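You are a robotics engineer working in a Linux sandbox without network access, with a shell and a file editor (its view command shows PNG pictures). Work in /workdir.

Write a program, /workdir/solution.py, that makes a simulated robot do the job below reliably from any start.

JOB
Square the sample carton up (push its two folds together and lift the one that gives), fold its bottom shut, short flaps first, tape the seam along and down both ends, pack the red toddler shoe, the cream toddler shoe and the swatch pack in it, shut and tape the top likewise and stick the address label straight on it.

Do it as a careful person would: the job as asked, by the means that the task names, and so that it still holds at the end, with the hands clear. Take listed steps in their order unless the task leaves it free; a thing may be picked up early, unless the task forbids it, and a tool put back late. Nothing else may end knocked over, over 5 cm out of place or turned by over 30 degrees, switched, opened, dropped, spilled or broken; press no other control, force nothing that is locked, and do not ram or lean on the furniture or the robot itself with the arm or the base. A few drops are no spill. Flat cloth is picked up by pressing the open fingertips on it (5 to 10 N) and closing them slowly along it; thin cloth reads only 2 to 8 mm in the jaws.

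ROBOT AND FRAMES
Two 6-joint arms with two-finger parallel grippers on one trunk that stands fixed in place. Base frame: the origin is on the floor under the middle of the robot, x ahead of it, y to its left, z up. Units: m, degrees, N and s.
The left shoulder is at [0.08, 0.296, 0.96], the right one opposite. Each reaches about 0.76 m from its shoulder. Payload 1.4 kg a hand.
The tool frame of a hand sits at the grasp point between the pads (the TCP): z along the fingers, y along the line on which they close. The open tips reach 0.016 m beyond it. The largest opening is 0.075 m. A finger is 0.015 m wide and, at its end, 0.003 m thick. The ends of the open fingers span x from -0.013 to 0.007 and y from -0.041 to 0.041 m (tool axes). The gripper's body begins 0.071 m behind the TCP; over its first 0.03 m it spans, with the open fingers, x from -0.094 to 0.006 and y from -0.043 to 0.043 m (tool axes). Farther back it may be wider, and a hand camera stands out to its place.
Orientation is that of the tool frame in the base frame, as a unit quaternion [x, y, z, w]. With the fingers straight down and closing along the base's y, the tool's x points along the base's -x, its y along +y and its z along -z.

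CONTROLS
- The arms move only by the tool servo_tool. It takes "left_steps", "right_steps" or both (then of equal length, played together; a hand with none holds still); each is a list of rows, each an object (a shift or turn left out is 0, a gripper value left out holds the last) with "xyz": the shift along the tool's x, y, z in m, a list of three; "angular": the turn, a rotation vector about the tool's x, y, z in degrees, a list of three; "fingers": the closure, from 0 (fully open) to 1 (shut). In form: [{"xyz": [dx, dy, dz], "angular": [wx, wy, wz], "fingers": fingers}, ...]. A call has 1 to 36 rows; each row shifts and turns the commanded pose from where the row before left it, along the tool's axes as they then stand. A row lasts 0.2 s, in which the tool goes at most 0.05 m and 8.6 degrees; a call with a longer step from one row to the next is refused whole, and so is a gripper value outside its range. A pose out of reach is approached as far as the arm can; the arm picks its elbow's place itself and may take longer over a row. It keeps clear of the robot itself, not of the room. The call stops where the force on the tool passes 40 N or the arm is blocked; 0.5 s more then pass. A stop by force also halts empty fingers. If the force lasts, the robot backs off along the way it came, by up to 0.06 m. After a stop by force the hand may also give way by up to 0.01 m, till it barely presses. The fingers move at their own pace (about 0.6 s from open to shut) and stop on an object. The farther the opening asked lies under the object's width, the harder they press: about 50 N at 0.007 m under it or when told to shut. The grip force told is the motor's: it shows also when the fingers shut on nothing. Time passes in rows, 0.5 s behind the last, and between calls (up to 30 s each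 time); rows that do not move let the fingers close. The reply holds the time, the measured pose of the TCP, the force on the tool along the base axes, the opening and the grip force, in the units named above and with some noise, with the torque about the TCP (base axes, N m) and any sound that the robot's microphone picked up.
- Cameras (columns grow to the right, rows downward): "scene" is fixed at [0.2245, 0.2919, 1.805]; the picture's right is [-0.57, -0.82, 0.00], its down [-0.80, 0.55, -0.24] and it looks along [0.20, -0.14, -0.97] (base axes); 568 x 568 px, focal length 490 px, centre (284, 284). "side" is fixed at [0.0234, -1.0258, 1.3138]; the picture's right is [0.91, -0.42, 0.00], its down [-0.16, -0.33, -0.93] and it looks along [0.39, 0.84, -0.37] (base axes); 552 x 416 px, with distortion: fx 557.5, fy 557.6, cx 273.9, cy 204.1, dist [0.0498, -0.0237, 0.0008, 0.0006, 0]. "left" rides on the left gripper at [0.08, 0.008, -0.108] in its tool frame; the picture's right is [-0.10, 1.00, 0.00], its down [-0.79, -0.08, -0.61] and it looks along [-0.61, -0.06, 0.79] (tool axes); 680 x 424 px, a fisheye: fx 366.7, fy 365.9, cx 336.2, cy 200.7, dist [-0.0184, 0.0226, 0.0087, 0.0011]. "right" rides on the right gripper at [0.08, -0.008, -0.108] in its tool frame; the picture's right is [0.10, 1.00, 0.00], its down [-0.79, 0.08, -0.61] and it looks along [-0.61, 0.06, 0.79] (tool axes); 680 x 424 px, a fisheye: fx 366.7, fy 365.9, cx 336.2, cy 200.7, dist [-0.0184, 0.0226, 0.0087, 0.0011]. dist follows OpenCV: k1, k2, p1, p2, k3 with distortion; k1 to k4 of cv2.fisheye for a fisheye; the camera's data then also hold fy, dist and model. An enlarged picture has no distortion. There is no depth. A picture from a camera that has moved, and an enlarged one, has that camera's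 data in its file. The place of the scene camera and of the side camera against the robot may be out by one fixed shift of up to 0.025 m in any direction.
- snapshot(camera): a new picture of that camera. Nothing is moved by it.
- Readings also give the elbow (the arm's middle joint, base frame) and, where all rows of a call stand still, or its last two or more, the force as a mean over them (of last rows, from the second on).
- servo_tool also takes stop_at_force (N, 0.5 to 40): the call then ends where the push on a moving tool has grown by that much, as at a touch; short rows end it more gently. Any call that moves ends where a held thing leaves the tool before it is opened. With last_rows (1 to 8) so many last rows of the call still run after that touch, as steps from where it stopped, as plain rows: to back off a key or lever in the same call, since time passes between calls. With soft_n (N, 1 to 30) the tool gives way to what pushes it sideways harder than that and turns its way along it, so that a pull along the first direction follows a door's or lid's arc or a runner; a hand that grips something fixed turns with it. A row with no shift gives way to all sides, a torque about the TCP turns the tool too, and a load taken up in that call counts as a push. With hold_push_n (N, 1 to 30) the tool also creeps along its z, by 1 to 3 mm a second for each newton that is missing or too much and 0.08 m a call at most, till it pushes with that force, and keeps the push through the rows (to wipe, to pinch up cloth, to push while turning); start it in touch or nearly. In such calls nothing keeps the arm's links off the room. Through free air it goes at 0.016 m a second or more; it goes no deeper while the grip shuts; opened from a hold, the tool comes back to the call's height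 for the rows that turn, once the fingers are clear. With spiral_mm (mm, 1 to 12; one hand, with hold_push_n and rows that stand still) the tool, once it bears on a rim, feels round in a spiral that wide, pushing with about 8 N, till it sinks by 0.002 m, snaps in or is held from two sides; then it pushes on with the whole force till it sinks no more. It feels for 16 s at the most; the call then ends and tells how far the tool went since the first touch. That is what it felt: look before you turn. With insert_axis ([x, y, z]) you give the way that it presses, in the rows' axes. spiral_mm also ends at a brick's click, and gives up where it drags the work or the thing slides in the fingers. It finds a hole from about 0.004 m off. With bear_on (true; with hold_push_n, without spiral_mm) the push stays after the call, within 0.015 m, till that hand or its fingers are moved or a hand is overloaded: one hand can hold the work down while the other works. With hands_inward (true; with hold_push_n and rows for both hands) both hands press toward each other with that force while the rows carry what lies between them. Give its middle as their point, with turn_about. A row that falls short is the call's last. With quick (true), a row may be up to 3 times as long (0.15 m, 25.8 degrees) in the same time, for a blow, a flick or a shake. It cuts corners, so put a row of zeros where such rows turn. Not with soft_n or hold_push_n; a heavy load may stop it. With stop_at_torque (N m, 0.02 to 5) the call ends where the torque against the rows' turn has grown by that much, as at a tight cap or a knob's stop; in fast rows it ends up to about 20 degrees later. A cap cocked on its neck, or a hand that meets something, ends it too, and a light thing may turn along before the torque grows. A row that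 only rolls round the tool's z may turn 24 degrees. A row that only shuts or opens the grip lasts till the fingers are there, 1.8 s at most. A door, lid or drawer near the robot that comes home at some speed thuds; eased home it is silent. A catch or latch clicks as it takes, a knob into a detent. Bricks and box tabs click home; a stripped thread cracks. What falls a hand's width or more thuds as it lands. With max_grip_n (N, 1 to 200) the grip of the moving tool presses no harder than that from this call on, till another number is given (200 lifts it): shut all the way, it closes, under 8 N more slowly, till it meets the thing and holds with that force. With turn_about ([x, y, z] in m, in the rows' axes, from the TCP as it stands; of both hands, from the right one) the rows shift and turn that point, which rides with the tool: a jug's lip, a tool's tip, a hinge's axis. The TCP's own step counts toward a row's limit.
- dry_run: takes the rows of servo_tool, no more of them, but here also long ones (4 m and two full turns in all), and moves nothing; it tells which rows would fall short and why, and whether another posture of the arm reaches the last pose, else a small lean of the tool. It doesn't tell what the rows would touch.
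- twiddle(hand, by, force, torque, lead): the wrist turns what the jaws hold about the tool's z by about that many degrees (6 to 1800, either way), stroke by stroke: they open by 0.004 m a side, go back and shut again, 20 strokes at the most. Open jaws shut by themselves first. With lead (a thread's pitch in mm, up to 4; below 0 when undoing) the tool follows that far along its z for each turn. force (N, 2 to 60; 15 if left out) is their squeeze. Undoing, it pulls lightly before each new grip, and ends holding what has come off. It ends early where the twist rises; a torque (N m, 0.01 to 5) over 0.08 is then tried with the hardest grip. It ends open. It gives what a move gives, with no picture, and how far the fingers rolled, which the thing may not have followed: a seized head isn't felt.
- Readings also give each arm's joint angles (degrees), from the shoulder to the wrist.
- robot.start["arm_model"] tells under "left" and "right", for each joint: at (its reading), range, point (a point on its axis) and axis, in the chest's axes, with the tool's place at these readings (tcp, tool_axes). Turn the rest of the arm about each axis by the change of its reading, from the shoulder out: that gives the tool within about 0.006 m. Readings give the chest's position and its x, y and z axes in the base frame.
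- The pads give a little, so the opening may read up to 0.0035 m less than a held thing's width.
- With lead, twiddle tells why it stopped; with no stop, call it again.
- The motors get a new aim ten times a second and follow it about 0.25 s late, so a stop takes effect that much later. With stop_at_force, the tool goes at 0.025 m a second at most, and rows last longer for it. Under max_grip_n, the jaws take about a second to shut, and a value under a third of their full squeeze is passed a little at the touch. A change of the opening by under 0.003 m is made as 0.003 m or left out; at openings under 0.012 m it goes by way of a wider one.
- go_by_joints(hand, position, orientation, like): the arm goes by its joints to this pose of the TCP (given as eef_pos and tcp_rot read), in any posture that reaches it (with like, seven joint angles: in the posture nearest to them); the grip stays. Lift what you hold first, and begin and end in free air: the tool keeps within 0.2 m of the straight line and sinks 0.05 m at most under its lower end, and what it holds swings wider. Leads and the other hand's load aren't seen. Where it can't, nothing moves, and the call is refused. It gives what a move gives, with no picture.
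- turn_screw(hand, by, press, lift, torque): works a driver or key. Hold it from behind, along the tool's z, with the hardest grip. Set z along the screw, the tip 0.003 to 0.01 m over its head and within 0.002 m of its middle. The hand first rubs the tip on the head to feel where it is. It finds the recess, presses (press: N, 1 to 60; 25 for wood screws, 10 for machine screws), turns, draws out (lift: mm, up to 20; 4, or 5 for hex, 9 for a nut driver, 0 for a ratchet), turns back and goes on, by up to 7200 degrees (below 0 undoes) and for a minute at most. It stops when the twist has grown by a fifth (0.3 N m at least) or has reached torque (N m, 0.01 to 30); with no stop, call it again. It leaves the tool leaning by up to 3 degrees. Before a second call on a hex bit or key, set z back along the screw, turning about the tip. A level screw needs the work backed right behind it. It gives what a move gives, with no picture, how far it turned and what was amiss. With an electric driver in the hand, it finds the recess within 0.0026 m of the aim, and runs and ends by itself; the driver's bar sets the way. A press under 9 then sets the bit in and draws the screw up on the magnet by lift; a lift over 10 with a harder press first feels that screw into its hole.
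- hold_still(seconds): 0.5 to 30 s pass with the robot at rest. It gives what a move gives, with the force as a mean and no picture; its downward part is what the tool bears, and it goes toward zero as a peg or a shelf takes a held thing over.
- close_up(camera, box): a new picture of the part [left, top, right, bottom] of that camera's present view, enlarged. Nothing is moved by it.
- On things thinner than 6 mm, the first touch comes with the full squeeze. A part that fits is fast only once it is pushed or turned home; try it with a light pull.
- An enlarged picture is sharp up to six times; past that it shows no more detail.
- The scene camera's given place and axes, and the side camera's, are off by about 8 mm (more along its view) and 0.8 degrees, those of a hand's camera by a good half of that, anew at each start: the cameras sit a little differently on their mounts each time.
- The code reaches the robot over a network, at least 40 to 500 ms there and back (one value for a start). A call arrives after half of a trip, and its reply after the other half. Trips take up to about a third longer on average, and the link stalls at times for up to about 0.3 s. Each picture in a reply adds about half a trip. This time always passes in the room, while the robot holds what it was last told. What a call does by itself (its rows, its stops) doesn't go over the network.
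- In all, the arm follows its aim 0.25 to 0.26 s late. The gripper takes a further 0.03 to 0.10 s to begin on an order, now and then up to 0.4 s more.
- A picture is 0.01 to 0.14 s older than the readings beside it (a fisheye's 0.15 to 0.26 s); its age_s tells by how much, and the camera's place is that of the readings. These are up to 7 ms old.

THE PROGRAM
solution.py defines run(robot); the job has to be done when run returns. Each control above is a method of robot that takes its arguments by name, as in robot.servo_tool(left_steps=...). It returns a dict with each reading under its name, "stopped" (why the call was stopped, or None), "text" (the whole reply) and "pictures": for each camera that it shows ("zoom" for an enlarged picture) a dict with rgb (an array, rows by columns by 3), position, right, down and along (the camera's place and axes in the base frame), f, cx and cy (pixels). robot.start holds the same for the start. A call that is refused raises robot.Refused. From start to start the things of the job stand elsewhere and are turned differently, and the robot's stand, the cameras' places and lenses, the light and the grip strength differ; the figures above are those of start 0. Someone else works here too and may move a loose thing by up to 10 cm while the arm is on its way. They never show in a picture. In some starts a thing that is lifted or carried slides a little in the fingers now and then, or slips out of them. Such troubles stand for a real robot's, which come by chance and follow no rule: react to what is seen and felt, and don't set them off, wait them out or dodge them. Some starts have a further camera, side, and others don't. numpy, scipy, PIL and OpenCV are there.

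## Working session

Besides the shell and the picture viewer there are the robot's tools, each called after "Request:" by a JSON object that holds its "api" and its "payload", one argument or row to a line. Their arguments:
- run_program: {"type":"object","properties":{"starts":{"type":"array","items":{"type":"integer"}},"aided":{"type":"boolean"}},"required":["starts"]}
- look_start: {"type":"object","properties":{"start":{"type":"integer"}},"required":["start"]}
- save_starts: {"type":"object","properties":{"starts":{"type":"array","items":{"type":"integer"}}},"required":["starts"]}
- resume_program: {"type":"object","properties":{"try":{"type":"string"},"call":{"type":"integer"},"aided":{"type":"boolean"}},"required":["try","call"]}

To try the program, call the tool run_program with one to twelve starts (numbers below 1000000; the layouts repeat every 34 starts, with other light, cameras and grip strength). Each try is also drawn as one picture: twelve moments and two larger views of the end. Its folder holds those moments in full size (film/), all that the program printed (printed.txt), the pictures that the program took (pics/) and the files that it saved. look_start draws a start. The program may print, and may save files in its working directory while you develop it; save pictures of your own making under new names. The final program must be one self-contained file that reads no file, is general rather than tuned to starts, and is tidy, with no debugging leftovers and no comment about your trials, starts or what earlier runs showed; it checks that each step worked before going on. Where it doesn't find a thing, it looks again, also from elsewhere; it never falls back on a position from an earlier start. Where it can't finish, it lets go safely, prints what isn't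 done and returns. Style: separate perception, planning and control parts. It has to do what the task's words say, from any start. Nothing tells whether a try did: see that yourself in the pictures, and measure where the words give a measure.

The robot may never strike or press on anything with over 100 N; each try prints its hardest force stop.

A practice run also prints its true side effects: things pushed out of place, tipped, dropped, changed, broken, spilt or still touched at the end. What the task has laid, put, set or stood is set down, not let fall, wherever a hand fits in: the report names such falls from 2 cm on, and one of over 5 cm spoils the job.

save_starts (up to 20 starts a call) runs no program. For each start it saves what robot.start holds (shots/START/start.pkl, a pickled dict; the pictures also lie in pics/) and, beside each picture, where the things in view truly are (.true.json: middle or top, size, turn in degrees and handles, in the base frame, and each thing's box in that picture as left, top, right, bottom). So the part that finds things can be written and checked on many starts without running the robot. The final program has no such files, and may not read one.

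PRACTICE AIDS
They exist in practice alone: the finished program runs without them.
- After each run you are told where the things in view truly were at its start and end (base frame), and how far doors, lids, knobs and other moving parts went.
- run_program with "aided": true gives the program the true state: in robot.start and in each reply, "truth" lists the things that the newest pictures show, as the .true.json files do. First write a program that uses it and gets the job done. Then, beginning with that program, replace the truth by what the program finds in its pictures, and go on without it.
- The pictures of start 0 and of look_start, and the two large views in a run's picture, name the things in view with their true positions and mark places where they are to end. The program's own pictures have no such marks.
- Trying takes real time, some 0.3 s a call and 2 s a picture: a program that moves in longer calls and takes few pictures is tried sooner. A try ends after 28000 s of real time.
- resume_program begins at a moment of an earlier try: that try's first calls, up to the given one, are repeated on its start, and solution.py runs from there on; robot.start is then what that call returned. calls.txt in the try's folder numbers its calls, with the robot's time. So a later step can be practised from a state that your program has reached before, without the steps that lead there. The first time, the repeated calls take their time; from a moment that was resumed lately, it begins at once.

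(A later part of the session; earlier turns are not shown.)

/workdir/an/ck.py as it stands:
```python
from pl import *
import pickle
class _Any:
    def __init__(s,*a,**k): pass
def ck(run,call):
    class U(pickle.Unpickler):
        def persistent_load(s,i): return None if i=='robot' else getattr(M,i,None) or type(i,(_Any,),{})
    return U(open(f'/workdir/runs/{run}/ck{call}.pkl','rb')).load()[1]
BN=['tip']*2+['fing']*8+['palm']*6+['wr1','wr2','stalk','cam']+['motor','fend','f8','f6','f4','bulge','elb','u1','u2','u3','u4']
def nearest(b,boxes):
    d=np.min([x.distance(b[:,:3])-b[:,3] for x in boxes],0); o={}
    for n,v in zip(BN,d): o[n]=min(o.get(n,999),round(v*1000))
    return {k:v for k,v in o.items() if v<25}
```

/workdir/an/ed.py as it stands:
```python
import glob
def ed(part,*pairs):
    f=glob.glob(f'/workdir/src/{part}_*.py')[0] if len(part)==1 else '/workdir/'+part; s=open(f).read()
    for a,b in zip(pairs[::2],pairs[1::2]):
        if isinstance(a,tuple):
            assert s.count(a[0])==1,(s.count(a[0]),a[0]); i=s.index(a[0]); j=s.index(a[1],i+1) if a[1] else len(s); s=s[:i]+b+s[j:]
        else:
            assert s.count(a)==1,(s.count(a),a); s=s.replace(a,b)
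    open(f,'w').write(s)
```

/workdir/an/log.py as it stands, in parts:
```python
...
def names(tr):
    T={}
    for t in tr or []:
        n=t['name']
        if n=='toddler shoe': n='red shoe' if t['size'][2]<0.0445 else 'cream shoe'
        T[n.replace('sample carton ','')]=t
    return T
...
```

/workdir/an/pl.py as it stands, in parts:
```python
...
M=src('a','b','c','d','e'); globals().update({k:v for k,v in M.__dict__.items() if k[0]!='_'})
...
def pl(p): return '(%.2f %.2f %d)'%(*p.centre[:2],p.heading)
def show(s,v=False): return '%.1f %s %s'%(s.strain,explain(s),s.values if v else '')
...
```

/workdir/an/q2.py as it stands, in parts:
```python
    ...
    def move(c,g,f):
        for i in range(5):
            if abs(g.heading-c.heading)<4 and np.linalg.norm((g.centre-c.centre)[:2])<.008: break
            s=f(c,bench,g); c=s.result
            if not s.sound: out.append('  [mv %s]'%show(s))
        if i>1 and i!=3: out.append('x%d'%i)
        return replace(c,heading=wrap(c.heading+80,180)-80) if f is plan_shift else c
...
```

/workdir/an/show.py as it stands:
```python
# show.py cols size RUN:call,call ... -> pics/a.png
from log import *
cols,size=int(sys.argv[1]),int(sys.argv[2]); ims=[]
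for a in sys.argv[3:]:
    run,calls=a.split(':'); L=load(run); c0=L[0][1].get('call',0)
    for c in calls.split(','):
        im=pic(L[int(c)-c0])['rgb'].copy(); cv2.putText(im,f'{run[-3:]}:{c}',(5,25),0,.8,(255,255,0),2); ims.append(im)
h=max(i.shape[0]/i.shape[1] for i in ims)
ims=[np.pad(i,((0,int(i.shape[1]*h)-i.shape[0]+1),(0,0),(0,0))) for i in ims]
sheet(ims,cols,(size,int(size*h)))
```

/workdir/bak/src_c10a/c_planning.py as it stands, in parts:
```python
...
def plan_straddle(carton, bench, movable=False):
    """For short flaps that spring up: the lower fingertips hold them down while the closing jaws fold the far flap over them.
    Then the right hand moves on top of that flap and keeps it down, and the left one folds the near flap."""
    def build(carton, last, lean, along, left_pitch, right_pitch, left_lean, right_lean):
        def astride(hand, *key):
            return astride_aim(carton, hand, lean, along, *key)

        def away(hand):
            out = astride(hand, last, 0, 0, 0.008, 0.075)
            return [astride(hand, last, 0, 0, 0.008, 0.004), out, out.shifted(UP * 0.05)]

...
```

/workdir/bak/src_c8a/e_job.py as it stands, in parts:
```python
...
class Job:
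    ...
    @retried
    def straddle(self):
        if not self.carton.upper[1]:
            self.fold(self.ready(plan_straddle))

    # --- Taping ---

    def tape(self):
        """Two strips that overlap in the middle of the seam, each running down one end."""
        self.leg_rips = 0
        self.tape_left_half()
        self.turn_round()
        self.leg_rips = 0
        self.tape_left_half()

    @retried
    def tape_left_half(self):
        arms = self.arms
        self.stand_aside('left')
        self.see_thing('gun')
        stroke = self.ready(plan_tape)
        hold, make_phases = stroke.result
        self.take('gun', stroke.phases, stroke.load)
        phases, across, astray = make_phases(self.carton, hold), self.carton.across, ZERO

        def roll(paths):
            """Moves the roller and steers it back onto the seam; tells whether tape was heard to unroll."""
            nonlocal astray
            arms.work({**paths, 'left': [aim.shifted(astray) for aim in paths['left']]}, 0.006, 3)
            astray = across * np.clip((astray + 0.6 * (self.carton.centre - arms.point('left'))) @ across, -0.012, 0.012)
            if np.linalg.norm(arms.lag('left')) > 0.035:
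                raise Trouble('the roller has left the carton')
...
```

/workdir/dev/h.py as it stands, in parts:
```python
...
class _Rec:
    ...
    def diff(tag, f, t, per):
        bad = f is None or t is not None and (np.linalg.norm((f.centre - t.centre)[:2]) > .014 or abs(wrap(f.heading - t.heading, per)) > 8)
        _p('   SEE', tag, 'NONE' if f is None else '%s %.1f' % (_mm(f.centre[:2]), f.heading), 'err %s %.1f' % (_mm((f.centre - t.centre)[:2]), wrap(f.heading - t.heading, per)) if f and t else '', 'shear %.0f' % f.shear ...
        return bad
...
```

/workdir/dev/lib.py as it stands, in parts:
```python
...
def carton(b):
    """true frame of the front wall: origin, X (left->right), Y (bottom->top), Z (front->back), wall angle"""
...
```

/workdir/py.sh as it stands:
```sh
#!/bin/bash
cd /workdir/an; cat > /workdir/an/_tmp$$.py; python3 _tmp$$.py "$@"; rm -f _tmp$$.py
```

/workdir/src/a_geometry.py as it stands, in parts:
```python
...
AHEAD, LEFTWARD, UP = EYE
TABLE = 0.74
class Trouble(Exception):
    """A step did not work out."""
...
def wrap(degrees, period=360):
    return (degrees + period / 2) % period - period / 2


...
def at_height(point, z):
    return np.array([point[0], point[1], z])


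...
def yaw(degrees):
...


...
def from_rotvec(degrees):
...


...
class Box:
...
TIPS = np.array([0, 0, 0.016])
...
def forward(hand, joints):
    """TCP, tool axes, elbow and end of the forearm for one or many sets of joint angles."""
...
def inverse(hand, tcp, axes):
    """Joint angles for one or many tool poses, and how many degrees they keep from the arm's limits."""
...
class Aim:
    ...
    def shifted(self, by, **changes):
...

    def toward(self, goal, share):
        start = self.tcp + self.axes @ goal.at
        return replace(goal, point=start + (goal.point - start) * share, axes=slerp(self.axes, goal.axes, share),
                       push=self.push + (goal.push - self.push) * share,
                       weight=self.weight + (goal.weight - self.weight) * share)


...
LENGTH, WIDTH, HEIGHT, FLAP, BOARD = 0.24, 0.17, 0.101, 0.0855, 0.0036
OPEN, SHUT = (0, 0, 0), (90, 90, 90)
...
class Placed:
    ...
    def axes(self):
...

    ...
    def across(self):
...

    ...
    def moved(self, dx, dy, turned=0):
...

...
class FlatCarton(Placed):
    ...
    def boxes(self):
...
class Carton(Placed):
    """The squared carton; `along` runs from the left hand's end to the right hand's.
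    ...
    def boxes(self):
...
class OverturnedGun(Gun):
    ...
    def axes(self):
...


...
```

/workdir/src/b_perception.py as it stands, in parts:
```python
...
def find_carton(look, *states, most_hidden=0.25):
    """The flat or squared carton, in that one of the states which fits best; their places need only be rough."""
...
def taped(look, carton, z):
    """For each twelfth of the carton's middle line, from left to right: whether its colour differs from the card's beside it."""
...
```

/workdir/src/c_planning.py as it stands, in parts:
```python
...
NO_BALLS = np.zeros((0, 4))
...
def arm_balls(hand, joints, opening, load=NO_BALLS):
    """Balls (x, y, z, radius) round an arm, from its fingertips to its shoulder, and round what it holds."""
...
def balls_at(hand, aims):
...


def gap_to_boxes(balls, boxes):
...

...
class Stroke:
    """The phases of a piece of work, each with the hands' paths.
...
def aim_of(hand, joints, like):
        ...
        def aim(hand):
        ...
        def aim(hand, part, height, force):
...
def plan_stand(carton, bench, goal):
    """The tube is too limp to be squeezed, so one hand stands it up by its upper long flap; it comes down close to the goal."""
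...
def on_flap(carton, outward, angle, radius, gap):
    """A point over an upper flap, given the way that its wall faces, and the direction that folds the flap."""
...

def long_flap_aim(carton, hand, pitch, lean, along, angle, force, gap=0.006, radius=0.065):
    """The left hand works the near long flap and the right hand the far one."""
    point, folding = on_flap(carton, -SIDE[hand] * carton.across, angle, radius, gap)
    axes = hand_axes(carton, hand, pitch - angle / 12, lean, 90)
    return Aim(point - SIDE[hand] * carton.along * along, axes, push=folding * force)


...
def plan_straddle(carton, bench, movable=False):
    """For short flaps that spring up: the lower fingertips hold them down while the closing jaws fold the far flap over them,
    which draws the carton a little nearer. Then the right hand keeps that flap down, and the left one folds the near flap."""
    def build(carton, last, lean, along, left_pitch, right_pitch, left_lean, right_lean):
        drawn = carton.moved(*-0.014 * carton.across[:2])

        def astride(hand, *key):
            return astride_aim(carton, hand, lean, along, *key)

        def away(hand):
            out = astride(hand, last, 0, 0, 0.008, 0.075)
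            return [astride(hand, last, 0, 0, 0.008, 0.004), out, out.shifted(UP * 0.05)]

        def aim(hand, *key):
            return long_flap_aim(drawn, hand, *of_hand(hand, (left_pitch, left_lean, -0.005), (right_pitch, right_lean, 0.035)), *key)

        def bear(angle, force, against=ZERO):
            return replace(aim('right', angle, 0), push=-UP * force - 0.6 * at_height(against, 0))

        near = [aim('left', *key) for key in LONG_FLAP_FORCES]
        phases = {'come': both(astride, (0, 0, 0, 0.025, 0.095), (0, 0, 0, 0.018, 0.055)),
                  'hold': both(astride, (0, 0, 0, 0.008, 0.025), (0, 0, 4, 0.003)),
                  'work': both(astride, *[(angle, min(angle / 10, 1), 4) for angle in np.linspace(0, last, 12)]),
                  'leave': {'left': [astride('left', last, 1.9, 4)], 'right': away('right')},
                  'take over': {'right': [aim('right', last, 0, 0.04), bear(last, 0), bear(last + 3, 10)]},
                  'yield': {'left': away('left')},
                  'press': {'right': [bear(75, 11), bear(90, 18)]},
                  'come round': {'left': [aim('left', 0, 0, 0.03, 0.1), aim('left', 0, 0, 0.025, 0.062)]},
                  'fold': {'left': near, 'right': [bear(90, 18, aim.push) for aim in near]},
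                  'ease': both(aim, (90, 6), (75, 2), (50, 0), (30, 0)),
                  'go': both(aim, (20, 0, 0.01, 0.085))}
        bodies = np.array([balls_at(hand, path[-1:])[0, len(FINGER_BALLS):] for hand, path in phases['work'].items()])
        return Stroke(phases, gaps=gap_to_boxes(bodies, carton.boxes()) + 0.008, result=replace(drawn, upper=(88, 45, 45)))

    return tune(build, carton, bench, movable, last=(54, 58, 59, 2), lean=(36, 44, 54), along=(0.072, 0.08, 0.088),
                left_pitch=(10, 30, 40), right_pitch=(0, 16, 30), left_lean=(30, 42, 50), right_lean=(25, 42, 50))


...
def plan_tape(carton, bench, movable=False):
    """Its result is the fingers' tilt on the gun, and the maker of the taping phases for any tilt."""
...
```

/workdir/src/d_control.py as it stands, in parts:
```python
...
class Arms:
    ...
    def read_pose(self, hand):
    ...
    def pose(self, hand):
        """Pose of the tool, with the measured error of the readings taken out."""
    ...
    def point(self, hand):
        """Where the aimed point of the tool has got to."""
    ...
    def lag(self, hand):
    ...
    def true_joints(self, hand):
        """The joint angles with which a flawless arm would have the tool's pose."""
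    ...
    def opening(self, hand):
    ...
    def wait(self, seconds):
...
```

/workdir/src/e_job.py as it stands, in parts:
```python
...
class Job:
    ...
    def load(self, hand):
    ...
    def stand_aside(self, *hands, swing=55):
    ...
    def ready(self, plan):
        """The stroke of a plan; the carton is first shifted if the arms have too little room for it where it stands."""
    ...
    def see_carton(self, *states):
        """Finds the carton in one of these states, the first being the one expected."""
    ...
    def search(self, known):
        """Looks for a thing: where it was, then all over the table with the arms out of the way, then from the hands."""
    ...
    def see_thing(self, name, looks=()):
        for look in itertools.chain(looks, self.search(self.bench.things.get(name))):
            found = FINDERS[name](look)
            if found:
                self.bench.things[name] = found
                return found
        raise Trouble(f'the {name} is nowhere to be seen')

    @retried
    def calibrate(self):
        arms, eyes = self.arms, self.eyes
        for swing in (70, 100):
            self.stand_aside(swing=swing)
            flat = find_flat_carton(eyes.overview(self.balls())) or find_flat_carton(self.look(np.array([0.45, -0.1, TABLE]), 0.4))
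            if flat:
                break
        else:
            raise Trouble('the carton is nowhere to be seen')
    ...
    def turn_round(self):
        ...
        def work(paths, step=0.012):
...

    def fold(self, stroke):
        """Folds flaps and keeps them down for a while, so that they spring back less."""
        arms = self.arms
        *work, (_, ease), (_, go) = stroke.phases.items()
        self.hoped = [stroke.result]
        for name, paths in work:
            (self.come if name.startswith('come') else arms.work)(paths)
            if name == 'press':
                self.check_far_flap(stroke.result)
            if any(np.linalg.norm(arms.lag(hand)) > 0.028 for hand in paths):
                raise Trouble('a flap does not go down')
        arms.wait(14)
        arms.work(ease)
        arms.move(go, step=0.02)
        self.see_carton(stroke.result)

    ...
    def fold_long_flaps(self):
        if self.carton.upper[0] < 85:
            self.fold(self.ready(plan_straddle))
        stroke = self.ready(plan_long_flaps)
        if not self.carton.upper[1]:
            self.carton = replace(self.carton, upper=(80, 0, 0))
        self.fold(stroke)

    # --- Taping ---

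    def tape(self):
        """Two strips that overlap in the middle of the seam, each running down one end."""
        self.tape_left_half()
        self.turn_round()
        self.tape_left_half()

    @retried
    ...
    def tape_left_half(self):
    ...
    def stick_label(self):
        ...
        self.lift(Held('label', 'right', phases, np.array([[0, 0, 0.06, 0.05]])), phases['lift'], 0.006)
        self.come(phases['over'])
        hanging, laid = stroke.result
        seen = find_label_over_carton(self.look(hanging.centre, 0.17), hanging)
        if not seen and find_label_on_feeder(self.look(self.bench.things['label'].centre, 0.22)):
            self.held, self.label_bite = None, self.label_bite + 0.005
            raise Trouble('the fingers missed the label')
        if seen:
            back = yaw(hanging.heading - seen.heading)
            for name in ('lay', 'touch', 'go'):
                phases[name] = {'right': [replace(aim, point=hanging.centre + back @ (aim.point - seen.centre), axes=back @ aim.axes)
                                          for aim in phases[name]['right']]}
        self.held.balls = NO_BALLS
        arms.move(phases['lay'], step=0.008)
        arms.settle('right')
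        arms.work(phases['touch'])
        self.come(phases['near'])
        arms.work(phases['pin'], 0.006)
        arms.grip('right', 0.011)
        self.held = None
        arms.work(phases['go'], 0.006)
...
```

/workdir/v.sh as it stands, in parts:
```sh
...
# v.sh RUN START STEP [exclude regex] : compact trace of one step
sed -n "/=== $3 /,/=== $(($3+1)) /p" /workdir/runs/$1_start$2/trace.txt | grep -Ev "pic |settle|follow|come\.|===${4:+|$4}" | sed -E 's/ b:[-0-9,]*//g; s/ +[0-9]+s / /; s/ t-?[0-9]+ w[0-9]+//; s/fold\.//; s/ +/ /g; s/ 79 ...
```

```bash
cd /workdir && ./py.sh <<'E'
from ed import ed
ed('b','def find_carton(look, *states, most_hidden=0.25):','def find_carton(look, *states, least=0.62, most_hidden=0.25):','agreement > 0.62 and','agreement > least and')
ed('e',('        for swing, radius in ((None','            if found:\n                self.carton, self.hoped'),'''        for swing, radius, least in ((None, 0.25, 0.86), (45, 0.28, 0.8), (85, 0.42, 0.62)):
            if swing:
                self.stand_aside(swing=swing)
            look = self.look(at_height(self.carton.centre, TABLE + 0.08), radius + 0.04 * isinstance(self.carton, FlatCarton))
            found = find_carton(look, *states, least=least)
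''',
'''        if self.mishaps and self.carton.upper != SHUT:
            self.fold_long_flaps()
''','''        if self.mishaps and self.flaps_free:
            self.carton = replace(self.carton, upper=SPRUNG)
            self.fold_long_flaps()
''',
'''        self.tape_left_half()
        self.turn_round()''','''        self.flaps_free = True
        self.tape_left_half()
        self.turn_round()''',
'self.strip_laid = False\n        self.label','self.flaps_free = self.strip_laid = False\n        self.label',
'''        if self.carton.upper != SHUT or not all(taped(self.look(self.carton.middle, 0.2), self.carton, self.carton.top)[:6]):
            raise Trouble('the tape does not cover the seam')
''','''        if not all(taped(self.look(self.carton.middle, 0.2), self.carton, self.carton.top)[:6]):
            raise Trouble('the tape does not cover the seam')
        self.carton, self.flaps_free = replace(self.carton, upper=SHUT, shear=0.0), False
''')
ed('a','OPEN, SHUT = (0, 0, 0), (90, 90, 90)','OPEN, SPRUNG, SHUT = (0, 0, 0), (90, 50, 50), (90, 90, 90)')
ed('c','upper=(90, 50, 50)','upper=SPRUNG')
E
sed -n '/=== 12 /,$p' runs/056_start75/trace.txt | grep -Ev "pic |settle" | sed -E 's/ b:[-0-9,]*//; s/ t-?[0-9]+ w[0-9]+//; s/ +[0-9]+s / /; s/ +/ /g' | cut -c1-130 | head -52
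```

```text
=== 12 fold the short top flaps (call 444, real 1093s)
 PLAN strain 0.08
445 follow.travel.come l[2 0 4] r[1 1 2] c[408 -70 792] h-91 t:1,-1,1,0 
446 come.fold.COME l[-4 2 -3] r[1 -1 2] c[408 -70 792] h-91 t:1,-1,1,0 
448 fold.WORK l[-3 -11 -1]f4 r[3 6 4]f4 c[408 -70 792] h-91 t:111,113,1,0 
450 fold.WORK.EASE l[0 -3 3] r[1 2 0] c[408 -70 792] h-91 t:68,68,1,0 
451 fold.WORK.GO l[-3 -3 1] r[0 3 0] c[408 -70 792] h-91 t:68,68,1,0 
 SEE carton 0.1s [404 -66] -91.3 err [-4 4] 0.6 
=== 13 fold the long top flaps (call 452, real 1121s)
 PLAN strain 0.51
453 follow.travel.come l[1 1 -1] r[-1 0 1] c[408 -69 792] h-91 t:68,68,1,0 
454 come.fold.COME l[-1 2 -1] r[1 -1 -2] c[408 -69 792] h-91 t:68,68,1,0 
456 fold.HOLD l[-2 -3 4] r[-2 4 2] c[408 -70 792] h-92 t:101,96,1,0 
457 fold.WORK l[3 -3 3]f4 r[-3 4 5]f4 c[398 -70 792] h-92 t:97,95,57,0 
458 fold.LEAVE l[4 -3 5]f8 r[-1 0 -2] c[398 -70 792] h-92 t:97,86,56,0 
459 fold.TAKE OVER r[-1 3 10]f10 c[398 -70 792] h-92 t:97,88,70,0 
460 fold.YIELD l[-1 1 -5] c[395 -67 792] h-91 t:89,88,78,0 
461 fold.PRESS r[4 11 7]f18 c[395 -67 792] h-91 t:90,90,90,0 
462 follow.travel.stand_aside l[0 0 1] c[395 -67 792] h-91 t:90,90,90,0 
 SEE carton 1.2s NONE 
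464 follow.travel.come l[2 -2 1] c[395 -67 792] h-91 t:90,90,90,0 
465 come.fold.COME ROUND l[-1 0 2] c[395 -67 792] h-91 t:90,90,90,0 
466 fold.FOLD l[49 26 -22]f7 r[1 11 5]f18 c[395 -67 792] h-91 t:90,90,90,38 
!! Trying again: a flap does not go down.
467 draw_back.let_go l[0 2 -1] r[1 1 0] c[403 -66 792] h-95 t:88,87,53,18 
468 follow.travel.stand_aside l[3 3 2] r[2 -2 3] t:-,-,-,- 
 SEE carton 0.2s [427 -49] -106.4 
 PLAN strain 0.05
470 follow.travel.come l[1 0 1] r[1 0 -1] c[430 -52 792] h-106 t:88,87,53,18 
471 come.fold.COME l[1 -2 2] r[0 1 1] c[430 -52 792] h-106 t:88,87,53,18 
473 fold.WORK l[29 -4 3]f7 r[-24 9 -16]f7 c[470 -65 792] h-106 t:88,88,53,38 
!! Trying again: a flap does not go down.
474 draw_back.let_go l[0 0 -1] r[-1 1 2] c[470 -65 792] h-106 t:88,87,53,18 
475 follow.travel.stand_aside l[1 1 3] r[2 -2 1] t:-,-,-,- 
 SEE carton 0.2s [467 -61] -106.5 
 PLAN strain 0.05
477 follow.travel.come l[3 -3 7] r[1 -3 -1] c[470 -65 792] h-106 t:88,87,53,18 
478 come.fold.COME l[-1 0 -1] r[2 -1 -1] c[470 -65 792] h-106 t:88,87,53,18 
479 fold.WORK l[30 2 3]f6 r[-23 7 -19]f6 c[510 -79 792] h-106 t:88,88,53,36 
!! Trying again: a flap does not go down.
480 draw_back.let_go l[-4 2 -1] r[0 2 4] c[510 -79 792] h-106 t:88,86,53,18 
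481 follow.travel.stand_aside l[0 3 3] r[1 0 0] t:-,-,-,- 
 SEE carton 0.2s [507 -75] -105.8 
 PLAN strain 0.05
483 follow.travel.come l[0 0 0] r[-4 -4 -5] c[510 -79 792] h-106 t:88,86,53,18 
484 come.fold.COME l[-1 -1 0] r[4 0 13] c[510 -79 792] h-106 t:88,86,53,18 
487 fold.WORK l[26 -4 4]f6 r[-17 8 -22]f6 c[552 -93 792] h-105 t:88,87,53,31 
TROUBLE a flap does not go down
!! FAILED 13 fold the long top flaps Trouble('a flap does not go down')
```

```bash
cd /workdir && grep -H "fold.FOLD" runs/05[156]_start*/trace.txt | sed -E 's/ b:[-0-9,]*//; s/ t-?[0-9]+ w[0-9]+//; s/ +[0-9]+s / /; s/ +/ /g; s/runs.//; s/.trace.txt//' > /tmp/f.txt; ./py.sh <<'E'
from ck import *
import glob,re
for line in open('/tmp/f.txt'):
    run,rest=line.split(':',1); c=int(rest.split()[0])
    c0=max(int(f.split('ck')[-1][:-4]) for f in glob.glob(f'/workdir/runs/{run}/ck*.pkl')); J=ck(run,c0); L=load(run); r=L[c][2]; J.arms.reading=r
    m=re.search(r'c\[(-?\d+) (-?\d+) \d+\] h(-?\d+)',line); k=Carton(np.array([int(m[1]),int(m[2]),740])/1000,wrap(int(m[3])+90,180)-90,OPEN,SHUT)
    b=arm_balls('right',J.arms.true_joints('right'),0); tcp,R=J.arms.pose('right')
    sw=[]
    for a in range(0,91,10):
        p,f=on_flap(k,-k.across,a,FLAP/2,0); sw.append(Box(p,np.column_stack([k.along,np.cross(f,k.along),f]),(.117,FLAP/2,.002)))
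    print(run,re.search(r'l\[.*?r\[.*?\]',line)[0],line.split()[-1],((tcp+R@TIPS-k.centre)@k.axes*1000).round()[:2],(k.axes.T@R)[:,2].round(2),nearest(b,sw))
E
```

```text
051_start68 l[3 1 1]f7 r[1 8 6] t:90,90,90,90 [50. 29.] [-0.64  0.12 -0.76] {'tip': 23, 'fing': 16, 'palm': 6}
051_start68 l[-3 3 -4] r[-1 0 -4] t:88,88,52,52 [42. 69.] [-0.67  0.19 -0.72] {}
051_start68 l[0 1 -3] r[0 -1 1] t:88,88,52,52 [41. 75.] [-0.67  0.19 -0.72] {}
051_start71 l[9 -2 2]f7 r[-6 3 2] t:90,90,90,90 [38. 45.] [-0.65  0.13 -0.75] {'palm': 18}
051_start71 l[-1 1 -1] r[0 2 -1] t:88,88,52,52 [35. 77.] [-0.66  0.17 -0.73] {}
051_start71 l[-1 2 -2] r[1 0 -1] t:88,88,52,52 [33. 84.] [-0.67  0.18 -0.72] {}
051_start72 l[14 -2 0]f7 r[-4 4 0] t:90,90,90,90 [36. 43.] [-0.66  0.12 -0.74] {'palm': 18}
051_start72 l[-1 -1 -1] r[-1 1 -2] t:87,87,52,52 [33. 78.] [-0.67  0.17 -0.72] {}
051_start72 l[-2 0 -4] r[1 1 2] t:87,87,52,52 [33. 83.] [-0.67  0.17 -0.72] {}
051_start73 l[1 -1 1]f7 r[-4 7 4] t:90,90,90,90 [49. 44.] [-0.64  0.16 -0.75] {'palm': 14}
051_start73 l[-1 0 -1] r[-2 4 0] t:88,88,53,53 [47. 79.] [-0.65  0.21 -0.73] {}
051_start73 l[-2 0 0] r[0 0 2] t:88,88,53,53 [44. 85.] [-0.66  0.21 -0.72] {}
055_start70 l[12 -2 4]f7 r[-4 3 5] t:90,90,90,90 [47. 25.] [-0.65  0.13 -0.75] {'tip': 19, 'fing': 12, 'palm': 2}
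055_start70 l[1 1 1] r[0 1 0] t:88,88,52,52 [45. 59.] [-0.66  0.19 -0.72] {}
055_start70 l[-1 2 -2] r[0 1 3] t:88,88,52,52 [46. 67.] [-0.66  0.19 -0.72] {}
055_start74 l[5 -35 19]f7 r[9 24 39] t:104,87,43,- [ 32. 100.] [-0.57 -0.1  -0.81] {}
055_start74 l[3 -4 20] r[-3 7 1] t:84,85,31,0 [ -4. 139.] [-0.67 -0.03 -0.74] {}
055_start74 l[1 -2 15] r[0 1 1] t:84,85,31,0 [-12. 144.] [-0.69 -0.04 -0.72] {}
055_start76 l[-2 0 0]f7 r[-10 4 3] t:90,90,90,90 [48. 51.] [-0.64  0.16 -0.75] {'palm': 20}
055_start76 l[1 2 2] r[-3 3 0] t:87,87,52,52 [46. 82.] [-0.65  0.2  -0.73] {}
055_start76 l[-3 2 -1] r[-1 1 3] t:87,87,52,52 [43. 89.] [-0.66  0.21 -0.73] {}
055_start93 l[9 -1 1]f7 r[-38 0 -2] t:90,90,48,90 [43. 80.] [-0.64  0.23 -0.73] {}
055_start93 l[-5 0 -3] r[-3 6 1] t:87,86,31,43 [ 35. 100.] [-0.66  0.11 -0.74] {}
055_start93 l[-1 2 -2] r[1 0 0] t:87,86,31,42 [ 28. 104.] [-0.68  0.11 -0.72] {}
056_start68 l[1 0 1]f7 r[0 3 6] t:90,90,90,90 [48. 16.] [-0.64  0.13 -0.75] {'tip': 11, 'fing': 4, 'palm': -3}
056_start68 l[-1 1 0] r[0 1 -2] t:88,88,52,52 [47. 55.] [-0.66  0.2  -0.73] {}
056_start68 l[-2 1 -3] r[-2 -1 -5] t:88,88,52,52 [46. 65.] [-0.66  0.21 -0.72] {}
056_start75 l[49 26 -22]f7 r[1 11 5] t:90,90,90,38 [44. 14.] [-0.63  0.13 -0.76] {'tip': 9, 'fing': 4, 'palm': -2}
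056_start76 l[-2 0 -1]f7 r[-5 8 5] t:90,90,90,90 [51. 37.] [-0.63  0.15 -0.77] {'fing': 22, 'palm': 11}
056_start76 l[1 0 1] r[-5 5 -1] t:88,88,53,53 [49. 75.] [-0.64  0.21 -0.74] {}
056_start76 l[0 1 -1] r[-2 -1 -1] t:88,88,53,53 [43. 82.] [-0.66  0.21 -0.72] {}
056_start93 l[12 -4 0]f7 r[-7 7 2] t:90,90,90,90 [47. 33.] [-0.64  0.15 -0.76] {'fing': 19, 'palm': 9}
056_start93 l[0 0 1] r[-2 4 0] t:87,87,52,52 [44. 66.] [-0.65  0.2  -0.73] {}
056_start93 l[0 0 -1] r[-1 -1 0] t:87,87,52,52 [39. 73.] [-0.67  0.19 -0.72] {}
```

```bash
cd /workdir && ./py.sh <<'E'
from ed import ed
ed('a','''    def toward(self, goal, share):''','''    def carried(self, old, new):
        """The same aim at work that has gone from one place to another."""
        turned = yaw(new.heading - old.heading)
        return replace(self, point=at_height(new.centre + turned @ (self.point - old.centre), self.point[2]),
                       axes=turned @ self.axes, push=turned @ self.push)

    def toward(self, goal, share):''')
ed('c','''over them,
    which draws the carton a little nearer. Then the right hand keeps that flap down, and the left one folds the near flap."""''','''over them.
    Then the right hand keeps that flap down, and the left one folds the near flap."""''',
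'''        drawn = carton.moved(*-0.014 * carton.across[:2])

''','',
'long_flap_aim(drawn, hand,','long_flap_aim(carton, hand,',
"replace(aim('right', angle, 0), push","replace(aim('right', angle, 0, 0.006, 0.06), push",
"""'take over': {'right': [aim('right', last, 0, 0.04), bear(last, 0), bear(last + 3, 10)]},""",
"""'come over': {'right': [bear(50, 0).shifted(UP * up) for up in (0.05, 0.02)]},
                  'take over': {'right': [bear(last, 0), bear(last + 3, 10)]},""",
'''        return Stroke(phases, gaps=gap_to_boxes(bodies, carton.boxes()) + 0.008, result=replace(drawn, upper=(88, 45, 45)))''',
'''        sweep = [box for angle in (30, 50, 70) for box in replace(carton, upper=(90, angle, 90)).boxes() if box.centre[2] > carton.top]
        bearer = balls_at('right', phases['press']['right'][-1:])
        return Stroke(phases, gaps=[*gap_to_boxes(bodies, carton.boxes()) + 0.008, *gap_to_boxes(bearer, sweep)],
                      result=replace(carton, upper=SPRUNG))''',
'right_pitch=(0, 16, 30), left_lean=(30, 42, 50), right_lean=(25, 42, 50))','right_pitch=(0, 12, 30), left_lean=(30, 42, 50), right_lean=(25, 42, 50))')
ed('e',('    def fold(self, stroke):','    @retried\n    def fold_short_flaps'),'''    def push_flaps(self, name, paths):
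        (self.come if name.startswith('come') else self.arms.work)(paths)
        if any(np.linalg.norm(self.arms.lag(hand)) > 0.028 for hand in paths):
            raise Trouble('a flap does not go down')

    def fold(self, stroke):
        """Folds flaps and keeps them down for a while, so that they spring back less."""
        arms = self.arms
        *work, (_, ease), (_, go) = stroke.phases.items()
        for phase in work:
            self.push_flaps(*phase)
        self.hoped = [stroke.result]
        arms.wait(14)
        arms.work(ease)
        arms.move(go, step=0.02)
        self.see_carton(stroke.result)

''',
('    @retried\n    def fold_long_flaps','    # --- Taping ---'),'''    def straddle(self):
        """Folds one long flap after the other. The first draws the carton along, so it is looked at again in between."""
        stroke = self.ready(plan_straddle)
        phases = dict(stroke.phases)
        *astride, retreat = [(name, phases.pop(name)) for name in ('come', 'hold', 'work', 'leave', 'yield')]
        far_flap_up = self.carton.upper[2] < SPRUNG[2]
        if far_flap_up:
            for phase in astride:
                self.push_flaps(*phase)
            drawn = replace(self.carton.moved(*-0.014 * self.carton.across[:2]), upper=(90, 0, 57))
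            self.stand_aside('right', swing=30)
            seen = find_carton(self.look(drawn.middle, 0.25), drawn, least=0.8, most_hidden=0.45)
            self.carton = replace(seen or drawn, upper=(80, 0, 30))
        phases = {name: {hand: [aim.carried(stroke.place, self.carton) for aim in path] for hand, path in paths.items()}
                  for name, paths in phases.items()}
        *over, press = [(name, phases.pop(name)) for name in ('come over', 'take over', 'press')]
        for phase in over + [retreat] * far_flap_up + [press]:
            self.push_flaps(*phase)
        self.carton = replace(self.carton, upper=(80, 0, SPRUNG[2]))
        self.fold(Stroke(phases, result=replace(self.carton, upper=SPRUNG)))

    @retried
    def fold_long_flaps(self):
        if self.carton.upper[0] < 85:
            self.straddle()
        stroke = self.ready(plan_long_flaps)
        self.carton = replace(self.carton, upper=(80, 0, self.carton.upper[2]))
        self.fold(stroke)

''',
('''            back = yaw(hanging.heading - seen.heading)''','''        self.held.balls = NO_BALLS'''),'''            for name in ('lay', 'touch', 'go'):
                phases[name] = {'right': [aim.carried(seen, hanging) for aim in phases[name]['right']]}
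''')
E
sed -n '/=== 2 /,$p' runs/056_start83/trace.txt | grep -Ev "pic " | sed -E 's/ t:[-0-9,]*//; s/ +[0-9]+s / /; s/ +/ /g' | cut -c1-150 | head -30; grep -B12 "=== 2 " runs/056_start83/trace.txt | grep SEE
```

```text
=== 2 stand it bottom up (call 66, real 136s)
 67 follow.travel.stand_aside r[3 -2 -2] c[399 -122 828] h-67 t0 w93 b:0,0,0,0 
 68 follow.travel.come l[-2 -2 3] c[399 -122 828] h-67 t0 w93 b:0,0,0,0 
 69 come.stand_up l[-1 0 1] c[399 -122 828] h-67 t0 w93 b:0,0,0,0 
 70 stand_up.GRASP l[-1 0 -3] c[399 -122 828] h-67 t0 w93 b:0,0,0,0 
 71 settle.stand_up l[2 1 -3] c[399 -122 828] h-67 t0 w93 b:0,0,0,0 
 72 settle.stand_up l[-1 0 -2] c[399 -122 828] h-67 t0 w93 b:0,0,0,0 
 73 stand_up.HOOK l[2 0 12] c[410 -117 837] h-69 t-4 w91 b:0,0,0,0 
 74 grip left 0.000 -> 0.0032 ('address label', True, 'in tool', '[-158 -114 254]', 'at', '[434 -396 815]', -118.0, 0)
 75 stand_up.SWING l[0 -2 6] c[377 -106 877] h-81 t-89 w88 b:0,0,0,0 
 76 grip left 0.030 -> 0.0300 ('red tape gun', False, 'in tool', '[326 15 -4]', 'at', '[445 154 769]', 4.0, 0)
 77 stand_up.SET l[0 0 0] c[377 -106 876] h-81 t-89 w88 b:0,0,0,-1 
 78 stand_up.GO l[0 1 11] c[377 -106 876] h-81 t-89 w88 b:0,0,0,-1 
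 SEE carton 4.9s NONE 
 80 follow.travel.stand_aside l[-21 -6 -4] r[-1 2 3] c[292 408 894] h6 t-83 w95 b:0,0,0,5 
 SEE carton 5.8s NONE 
 82 follow.travel.stand_aside l[-2 -6 -1] r[2 -2 2] c[167 544 880] h45 t-84 w120 b:0,0,0,4 thud thud
 SEE carton 4.6s NONE 
!! Trying again: the carton is not as it should be.
 84 draw_back.let_go l[1 -4 -1] r[1 -1 2] c[163 546 879] h45 t-86 w118 b:0,0,0,3 
 85 follow.travel.stand_aside l[-2 -5 -2] r[-4 1 0] c[271 476 880] h17 t-88 w114 b:0,0,0,4 
 SEE carton 0.1s NONE 
 87 follow.travel.stand_aside l[0 1 3] r[3 -1 0] c[294 427 877] h6 t-89 w113 b:0,0,0,4 
 SEE carton 6.0s NONE 
 89 follow.travel.stand_aside l[3 -3 -3] r[-2 0 2] c[157 545 879] h44 t-89 w116 b:0,0,0,3 
 SEE carton 5.0s NONE 
TROUBLE the carton is not as it should be
!! FAILED 2 stand it bottom up Trouble('the carton is not as it should be')
   SEE carton 0.4s [395 -121] -67.6 err [-3 0] 0.1 shear 4 
```

```bash
cd /workdir && python3 an/show.py 2 450 056_start83:79,81 && ./py.sh <<'E'
from ck import *
J=ck('056_start83',66); L=load('056_start83')
beside=np.array([0.4,J.bench.things['gun'].centre[1]-.25,TABLE]); st=M.plan_tape(Carton(beside,-85,SHUT),J.bench,movable=True).place
s=M.plan_stand(J.carton,J.bench,st); print(show(s,1),pl(s.result))
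k=Carton(np.array([.377,-.106,.74]),-81,shear=-2.)
for c in (75,76,77,78):
    J.arms.reading=L[c][2]; tcp,R=J.arms.pose('left'); print(c,((tcp-k.centre)@k.axes*1000).round(),(k.axes.T@R).T.round(2).tolist(),nearest(arm_balls('left',J.arms.true_joints('left'),J.arms.opening('left')),k.boxes()))
E
```

```text
0.5  {'first': 65.0, 'last': 2.0, 'lean': 44.0, 'along': 0.017, 'room': 0.028, 'pull': 0.45, 'goal_x': -0.025, 'goal_y': 0.016, 'goal_turn': 13.0, 'hand': 'left'} (0.38 -0.10 -81)
75 [-10.  85. 254.] [[-0.73, 0.02, -0.69], [0.0, 1.0, 0.02], [0.69, 0.02, -0.73]] {'tip': -7, 'fing': -6, 'cam': 19}
76 [ -8.  86. 251.] [[-0.72, 0.02, -0.69], [0.0, 1.0, 0.03], [0.69, 0.02, -0.72]] {'tip': 8, 'fing': 8, 'cam': 17}
77 [ -7.  94. 257.] [[-0.71, 0.04, -0.7], [0.02, 1.0, 0.04], [0.7, 0.02, -0.71]] {'tip': 1, 'fing': 3, 'cam': 19}
78 [-31.  92. 291.] [[-0.73, 0.03, -0.69], [0.01, 1.0, 0.02], [0.69, 0.01, -0.73]] {'tip': 15}
```

View /workdir/pics/a.png

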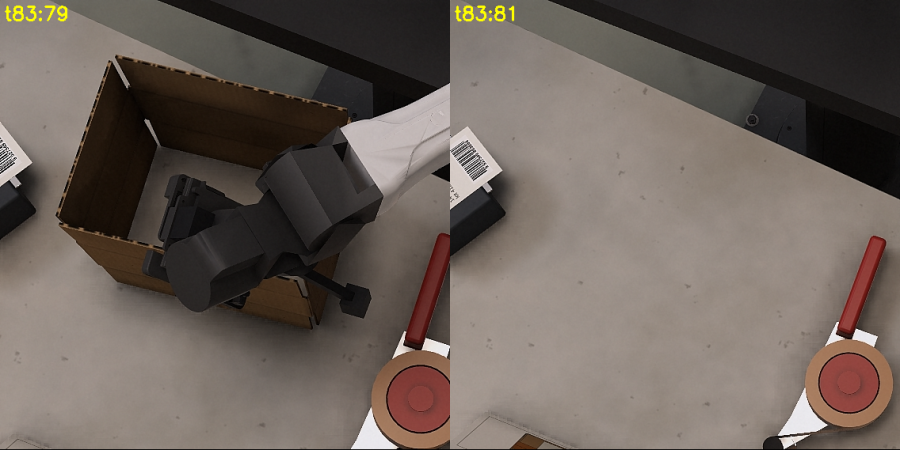

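```bash
cd /workdir && grep -c "def straddle" src/e_job.py && grep -c "def carried" src/a_geometry.py && ./py.sh <<'E'
from ck import *
from scipy.spatial.transform import Rotation as Rot
J=ck('056_start83',66); L=load('056_start83')
k=Carton(np.array([.377,-.106,.74]),-81,shear=-2.)
r=L[78][2]; J.arms.reading=r; print(r['text'][-300:]); off,sh=J.arms.error['left']; print(off,sh)
p,R=J.arms.read_pose('left'); rows=L[80][1]['left_steps']; print(len(rows))
for row in rows[:16]:
    p=p+R@row['xyz']; R=R@from_rotvec(row['angular']); q=inverse('left',p,R)[0]; tcp,A,_,_=forward('left',q+off); tcp=tcp+sh
    print(((tcp-k.centre)@k.axes*1000).round(),q.round(),round(row['fingers'],2),nearest(arm_balls('left',inverse('left',tcp,A)[0],0),k.boxes()))
E
```

```text
1
1
 0.0
right_gripper_force: 41.5
right_joint angles: [-54.7, -7.2, 0.0, 99.7, 77.5, 89.5, -35.2]
right_elbow: [0.052, -0.289, 1.222]
left joints allow a turn about the tool's z of: [80.0, -160.0]
chest position: [-0.0001, -0.0002, 0.9601]
chest axes: [[1.0, 0.0, 0.0], [0.0, 1.0, 0.0], [0.0, 0.0, 1.0]]
[-1.2652  0.2474  0.4005  3.0531 -2.4584  0.6903] [0.0073 0.0019 0.0006]
32
[-35.  92. 277.] [ 38.  42.  44.  59.  66. -36.] 0.47 {'tip': -2, 'fing': 14}
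[-54.  91. 289.] [ 37.  38.  46.  60.  68. -34.] 1.0 {'tip': 8}
[-73.  88. 300.] [ 36.  35.  49.  61.  69. -33.] 1.0 {'tip': 19}
[-92.  85. 311.] [ 35.  31.  52.  62.  71. -31.] 1.0 {}
[-112.   81.  320.] [ 34.  28.  55.  63.  73. -30.] 1.0 {}
[-131.   75.  329.] [ 34.  24.  57.  65.  75. -28.] 1.0 {}
[-151.   69.  337.] [ 33.  20.  60.  66.  77. -27.] 1.0 {}
[-171.   62.  345.] [ 32.  17.  63.  67.  79. -25.] 1.0 {}
[-190.   54.  351.] [ 31.  13.  66.  68.  81. -23.] 1.0 {}
[-210.   45.  356.] [ 30.  10.  69.  69.  83. -22.] 1.0 {}
[-229.   35.  361.] [ 30.   6.  72.  70.  85. -20.] 1.0 {}
[-251.   36.  362.] [ 27.   4.  73.  71.  85. -20.] 1.0 {}
[-272.   36.  364.] [ 24.   2.  75.  72.  86. -20.] 1.0 {}
[-293.   36.  365.] [ 22.   0.  76.  73.  87. -22.] 1.0 {}
[-314.   33.  366.] [ 19.  -2.  77.  74.  88. -22.] 1.0 {}
[-334.   28.  367.] [ 17.  -3.  79.  75.  89. -22.] 1.0 {}
```

```bash
cd /workdir && ./py.sh <<'E'
from ed import ed
ed('c',"'go': [aim(90, 0.02, 0.04, 0.035)]","'go': [aim(90, 0.025, 0.04, 0.065)]")
ed('e',('        def follow(ways):','        if len(goals) == 2:'),'''        def aims(hand, way):
            """The fingers stay as they are until they are well away."""
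            early = replace(goals[hand], opening=arms.aim[hand].opening)
            return [aim_of(hand, joints, early if index < len(way) / 2 else goals[hand]) for index, joints in enumerate(way)] + [goals[hand]]

        def follow(ways):
            every = 3 if max(np.abs(np.diff(way, axis=0)).max() for way in ways.values()) < 2.5 else 1
            arms.move({hand: aims(hand, way[every:-1:every]) for hand, way in ways.items()}, step=0.025 if self.held else 0.04, swing=8)

''')
E
F="s/ b:[-0-9,]*//; s/ t-?[0-9]+ w[0-9]+//; s/ +[0-9]+s / /; s/ +/ /g"
for s in 75 93; do grep -B7 "does not get to" runs/056_start$s/trace.txt | sed -E "$F" | cut -c1-130; done; grep -E "===|!!" runs/056_start76/trace.txt | cut -c1-60 | grep -B1 '!!'; grep -B62 "does not run down" runs/056_start76/trace.txt | grep -E "roll|PLAN" | sed -E "$F; s/ c\[.*t:[-0-9,]*//; s/roll.lay_strip.tape_left_half//" | cut -c1-100
```

```text
140 grasp.GRASP l[0 -2 -1] c[461 -102 876] h-85 t:0,0,0,- 
141 grip left 0.000 -> 0.0218 ('red tape gun', True, 'in tool', '[-56 10 20]', 'at', '[496 226 769]', 15.0, 0)
143 lift.take2.tape_left_half.LIFT l[-8 -2 -3] c[461 -102 876] h-85 t:-,0,0,- H[-53 10 23] 
144 follow.travel.come l[-4 4 -16] c[461 -102 876] h-85 t:-,0,0,- H[-52 11 26] 
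145 come.lay_strip l[-8 7 -41] c[461 -102 876] h-85 t:-,0,0,- H[-52 13 25] 
146 settle.come.lay_strip l[-8 7 -40] c[461 -102 876] h-85 t:-,0,0,- H[-51 14 25] 
147 settle.come.lay_strip l[-7 8 -40] c[461 -102 876] h-85 t:-,0,0,- H[-50 14 25] 
!! Trying again: a hand does not get to its place.
 pic 439 close_up scene
 SEE carton 0.2s [419 -151] -115.8 err [3 0] 0.1 
 pic 440 close_up scene
441 follow.travel.come l[11 -6 7] r[-2 1 -1] c[416 -150 792] h-115 t:90,90,90,90 
442 come.handle l[15 -5 13] r[3 -1 2] c[416 -150 792] h-115 t:90,90,90,90 
443 settle.come.handle l[13 -9 14] r[-1 1 -1] c[416 -150 792] h-115 t:90,90,90,90 
444 settle.come.handle l[18 -8 22] c[416 -150 792] h-115 t:90,90,-,90 
!! Trying again: a hand does not get to its place.
=== 5 tape the bottom (call 88, real 216s)
!! Trying again: the tape does not cover the seam.
--
=== 14 tape the top (call 412, real 1057s)
!! Trying again: the tape does not run down the end.
=== 15 stick the label on (call 615, real 1739s)
!! done 1668.3
442 roll.lay_strip.PRESS l[-1 1 2]f10 H[-65 21 9] rip
443 roll.lay_strip.SEAM l[6 2 3]f10 H[-68 22 10] rip rip
444 roll.lay_strip.END l[6 3 3]f10 H[-69 21 10] rip rip
445 roll.lay_strip.END l[-6 -7 6] H[-65 18 10] 
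446 roll.lay_strip.END l[-3 -5 4]f8 r[-3 3 1]f17 H[-64 16 9] snap rip
447 roll.lay_strip.END l[-3 -4 1]f8 H[-63 16 9] 
448 roll.lay_strip.END l[-3 -4 2]f8 H[-63 17 9] rip
449 roll.lay_strip.END l[-2 -4 2]f8 H[-62 17 9] snap rip
450 roll.lay_strip.END l[-2 -5 1]f8 H[-63 17 10] rip
458 roll.lay_strip.PRESS l[4 -1 2]f10 H[-67 21 10] 
459 roll.lay_strip.SEAM l[6 1 3]f10 H[-70 21 11] 
460 roll.lay_strip.END l[9 4 3]f10 H[-70 21 12] 
461 roll.lay_strip.END l[-4 -9 5] H[-67 18 10] 
462 roll.lay_strip.END l[1 -7 7]f8 r[-4 3 0]f17 H[-65 16 11] 
463 roll.lay_strip.END l[1 -6 6]f8 H[-64 17 10] 
464 roll.lay_strip.END l[0 -5 4]f8 H[-64 17 10] 
465 roll.lay_strip.END l[-1 -6 2]f8 H[-65 17 11] 
466 roll.lay_strip.END l[0 -6 3]f8 H[-64 17 10] 
474 roll.lay_strip.PRESS l[-3 -1 2]f10 H[-65 21 9] rip
475 roll.lay_strip.SEAM l[5 1 3]f10 H[-69 23 10] rip rip
476 roll.lay_strip.END l[4 3 2]f10 H[-70 22 11] rip rip
477 roll.lay_strip.END l[-5 -8 5] H[-66 18 10] 
478 roll.lay_strip.END l[-1 -5 4]f8 r[-3 3 1]f17 H[-63 16 10] rip
479 roll.lay_strip.END l[-2 -5 1]f8 H[-64 16 9] 
480 roll.lay_strip.END l[-2 -5 0]f8 H[-63 17 9] rip
481 roll.lay_strip.END l[-2 -5 -1]f8 H[-63 16 10] snap rip
482 roll.lay_strip.END l[-2 -4 -1]f8 H[-63 17 10] rip
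```

```bash
cd /workdir && cat an/legs.py | cut -c1-250; ./py.sh <<'E'
from ck import *
L=load('056_start76'); print(names(L[446][2]['truth'])['red tape gun']); print([l for l in L[446][2]['text'].splitlines() if 'heard' in l],[l for l in L[449][2]['text'].splitlines() if 'heard' in l])
for run,cs in (('056_start75',(144,145,147)),('056_start93',(441,442,444))):
    L=load(run)
    for c in cs: print(c,L[c][2]['text'].split('time:')[0][:420],np.round(L[c][2]['left_joint angles']))
E
```

```text
from pl import *
import re,glob
H={}; exec(open('../dev/h.py').read().split('def _true_carton')[1].split('def _mm')[0].join(['def _true_carton','']),M.__dict__,H)
for d in sorted(glob.glob('../runs/%s_start*'%sys.argv[1])):
    L=load(d[8:]); c0=L[0][1]['call']; tr=[l for l in open(d+'/trace.txt') if 'H[' in l and re.search(r'roll\.|follow.travel.come',l)]
    T={};C=[];c=None
    for e in L:
        t=names(e[2].get('truth')); T.update(t); c=H['_true_carton'](T,set(t)) or c; C.append(c)
    out=[]
    for l in tr+['999 come']:
        i=int(l.split()[0])
        if 'come' in l:
            if len(out)>5: print(d[17:],i0,out[3],out[5][:out[5].index('z')],'|',''.join(str(o.count('R')) for o in out[1:]))
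            out=[]; i0=i
            if i==999: break
        g=names(L[i-c0][2].get('truth')).get('red tape gun'); c=C[i-c0]
        h=wrap(heading_of(c[2][:,0])+90,180)-90; ac=yaw(h)[:,1]
        out.append('%d/%d,%dz%s%s'%((g['centre']-c[1])@ac*1000,round(wrap(g['yaw']-h,180)),g['tilt']-90,re.search(r'l\[\S+ \S+ (\S+)\]',l)[1],'R'*l.count(' rip')) if g else '?z')
{'name': 'red tape gun', 'centre': [0.516, 0.102, 0.914], 'size': [0.307, 0.125, 0.058], 'yaw': -118.0, 'tilt': 90, 'foot_top_z': [0.807, 1.02], 'handles': [[0.561, 0.185, 0.926]]}
['heard: snap, rip'] ['heard: snap, rip']
144  [  39.  -14.    0.  143.  -38.  106. -106.]
145  [  48.   -4.    0.  139.  -46.  114. -107.]
147  [  48.   -4.    0.  139.  -46.  114. -107.]
441  [28. 55.  0. 54. 54. 64.  1.]
442  [30. 57.  0. 59. 46. 64.  4.]
444  [30. 60.  0. 55. 51. 65.  4.]
```

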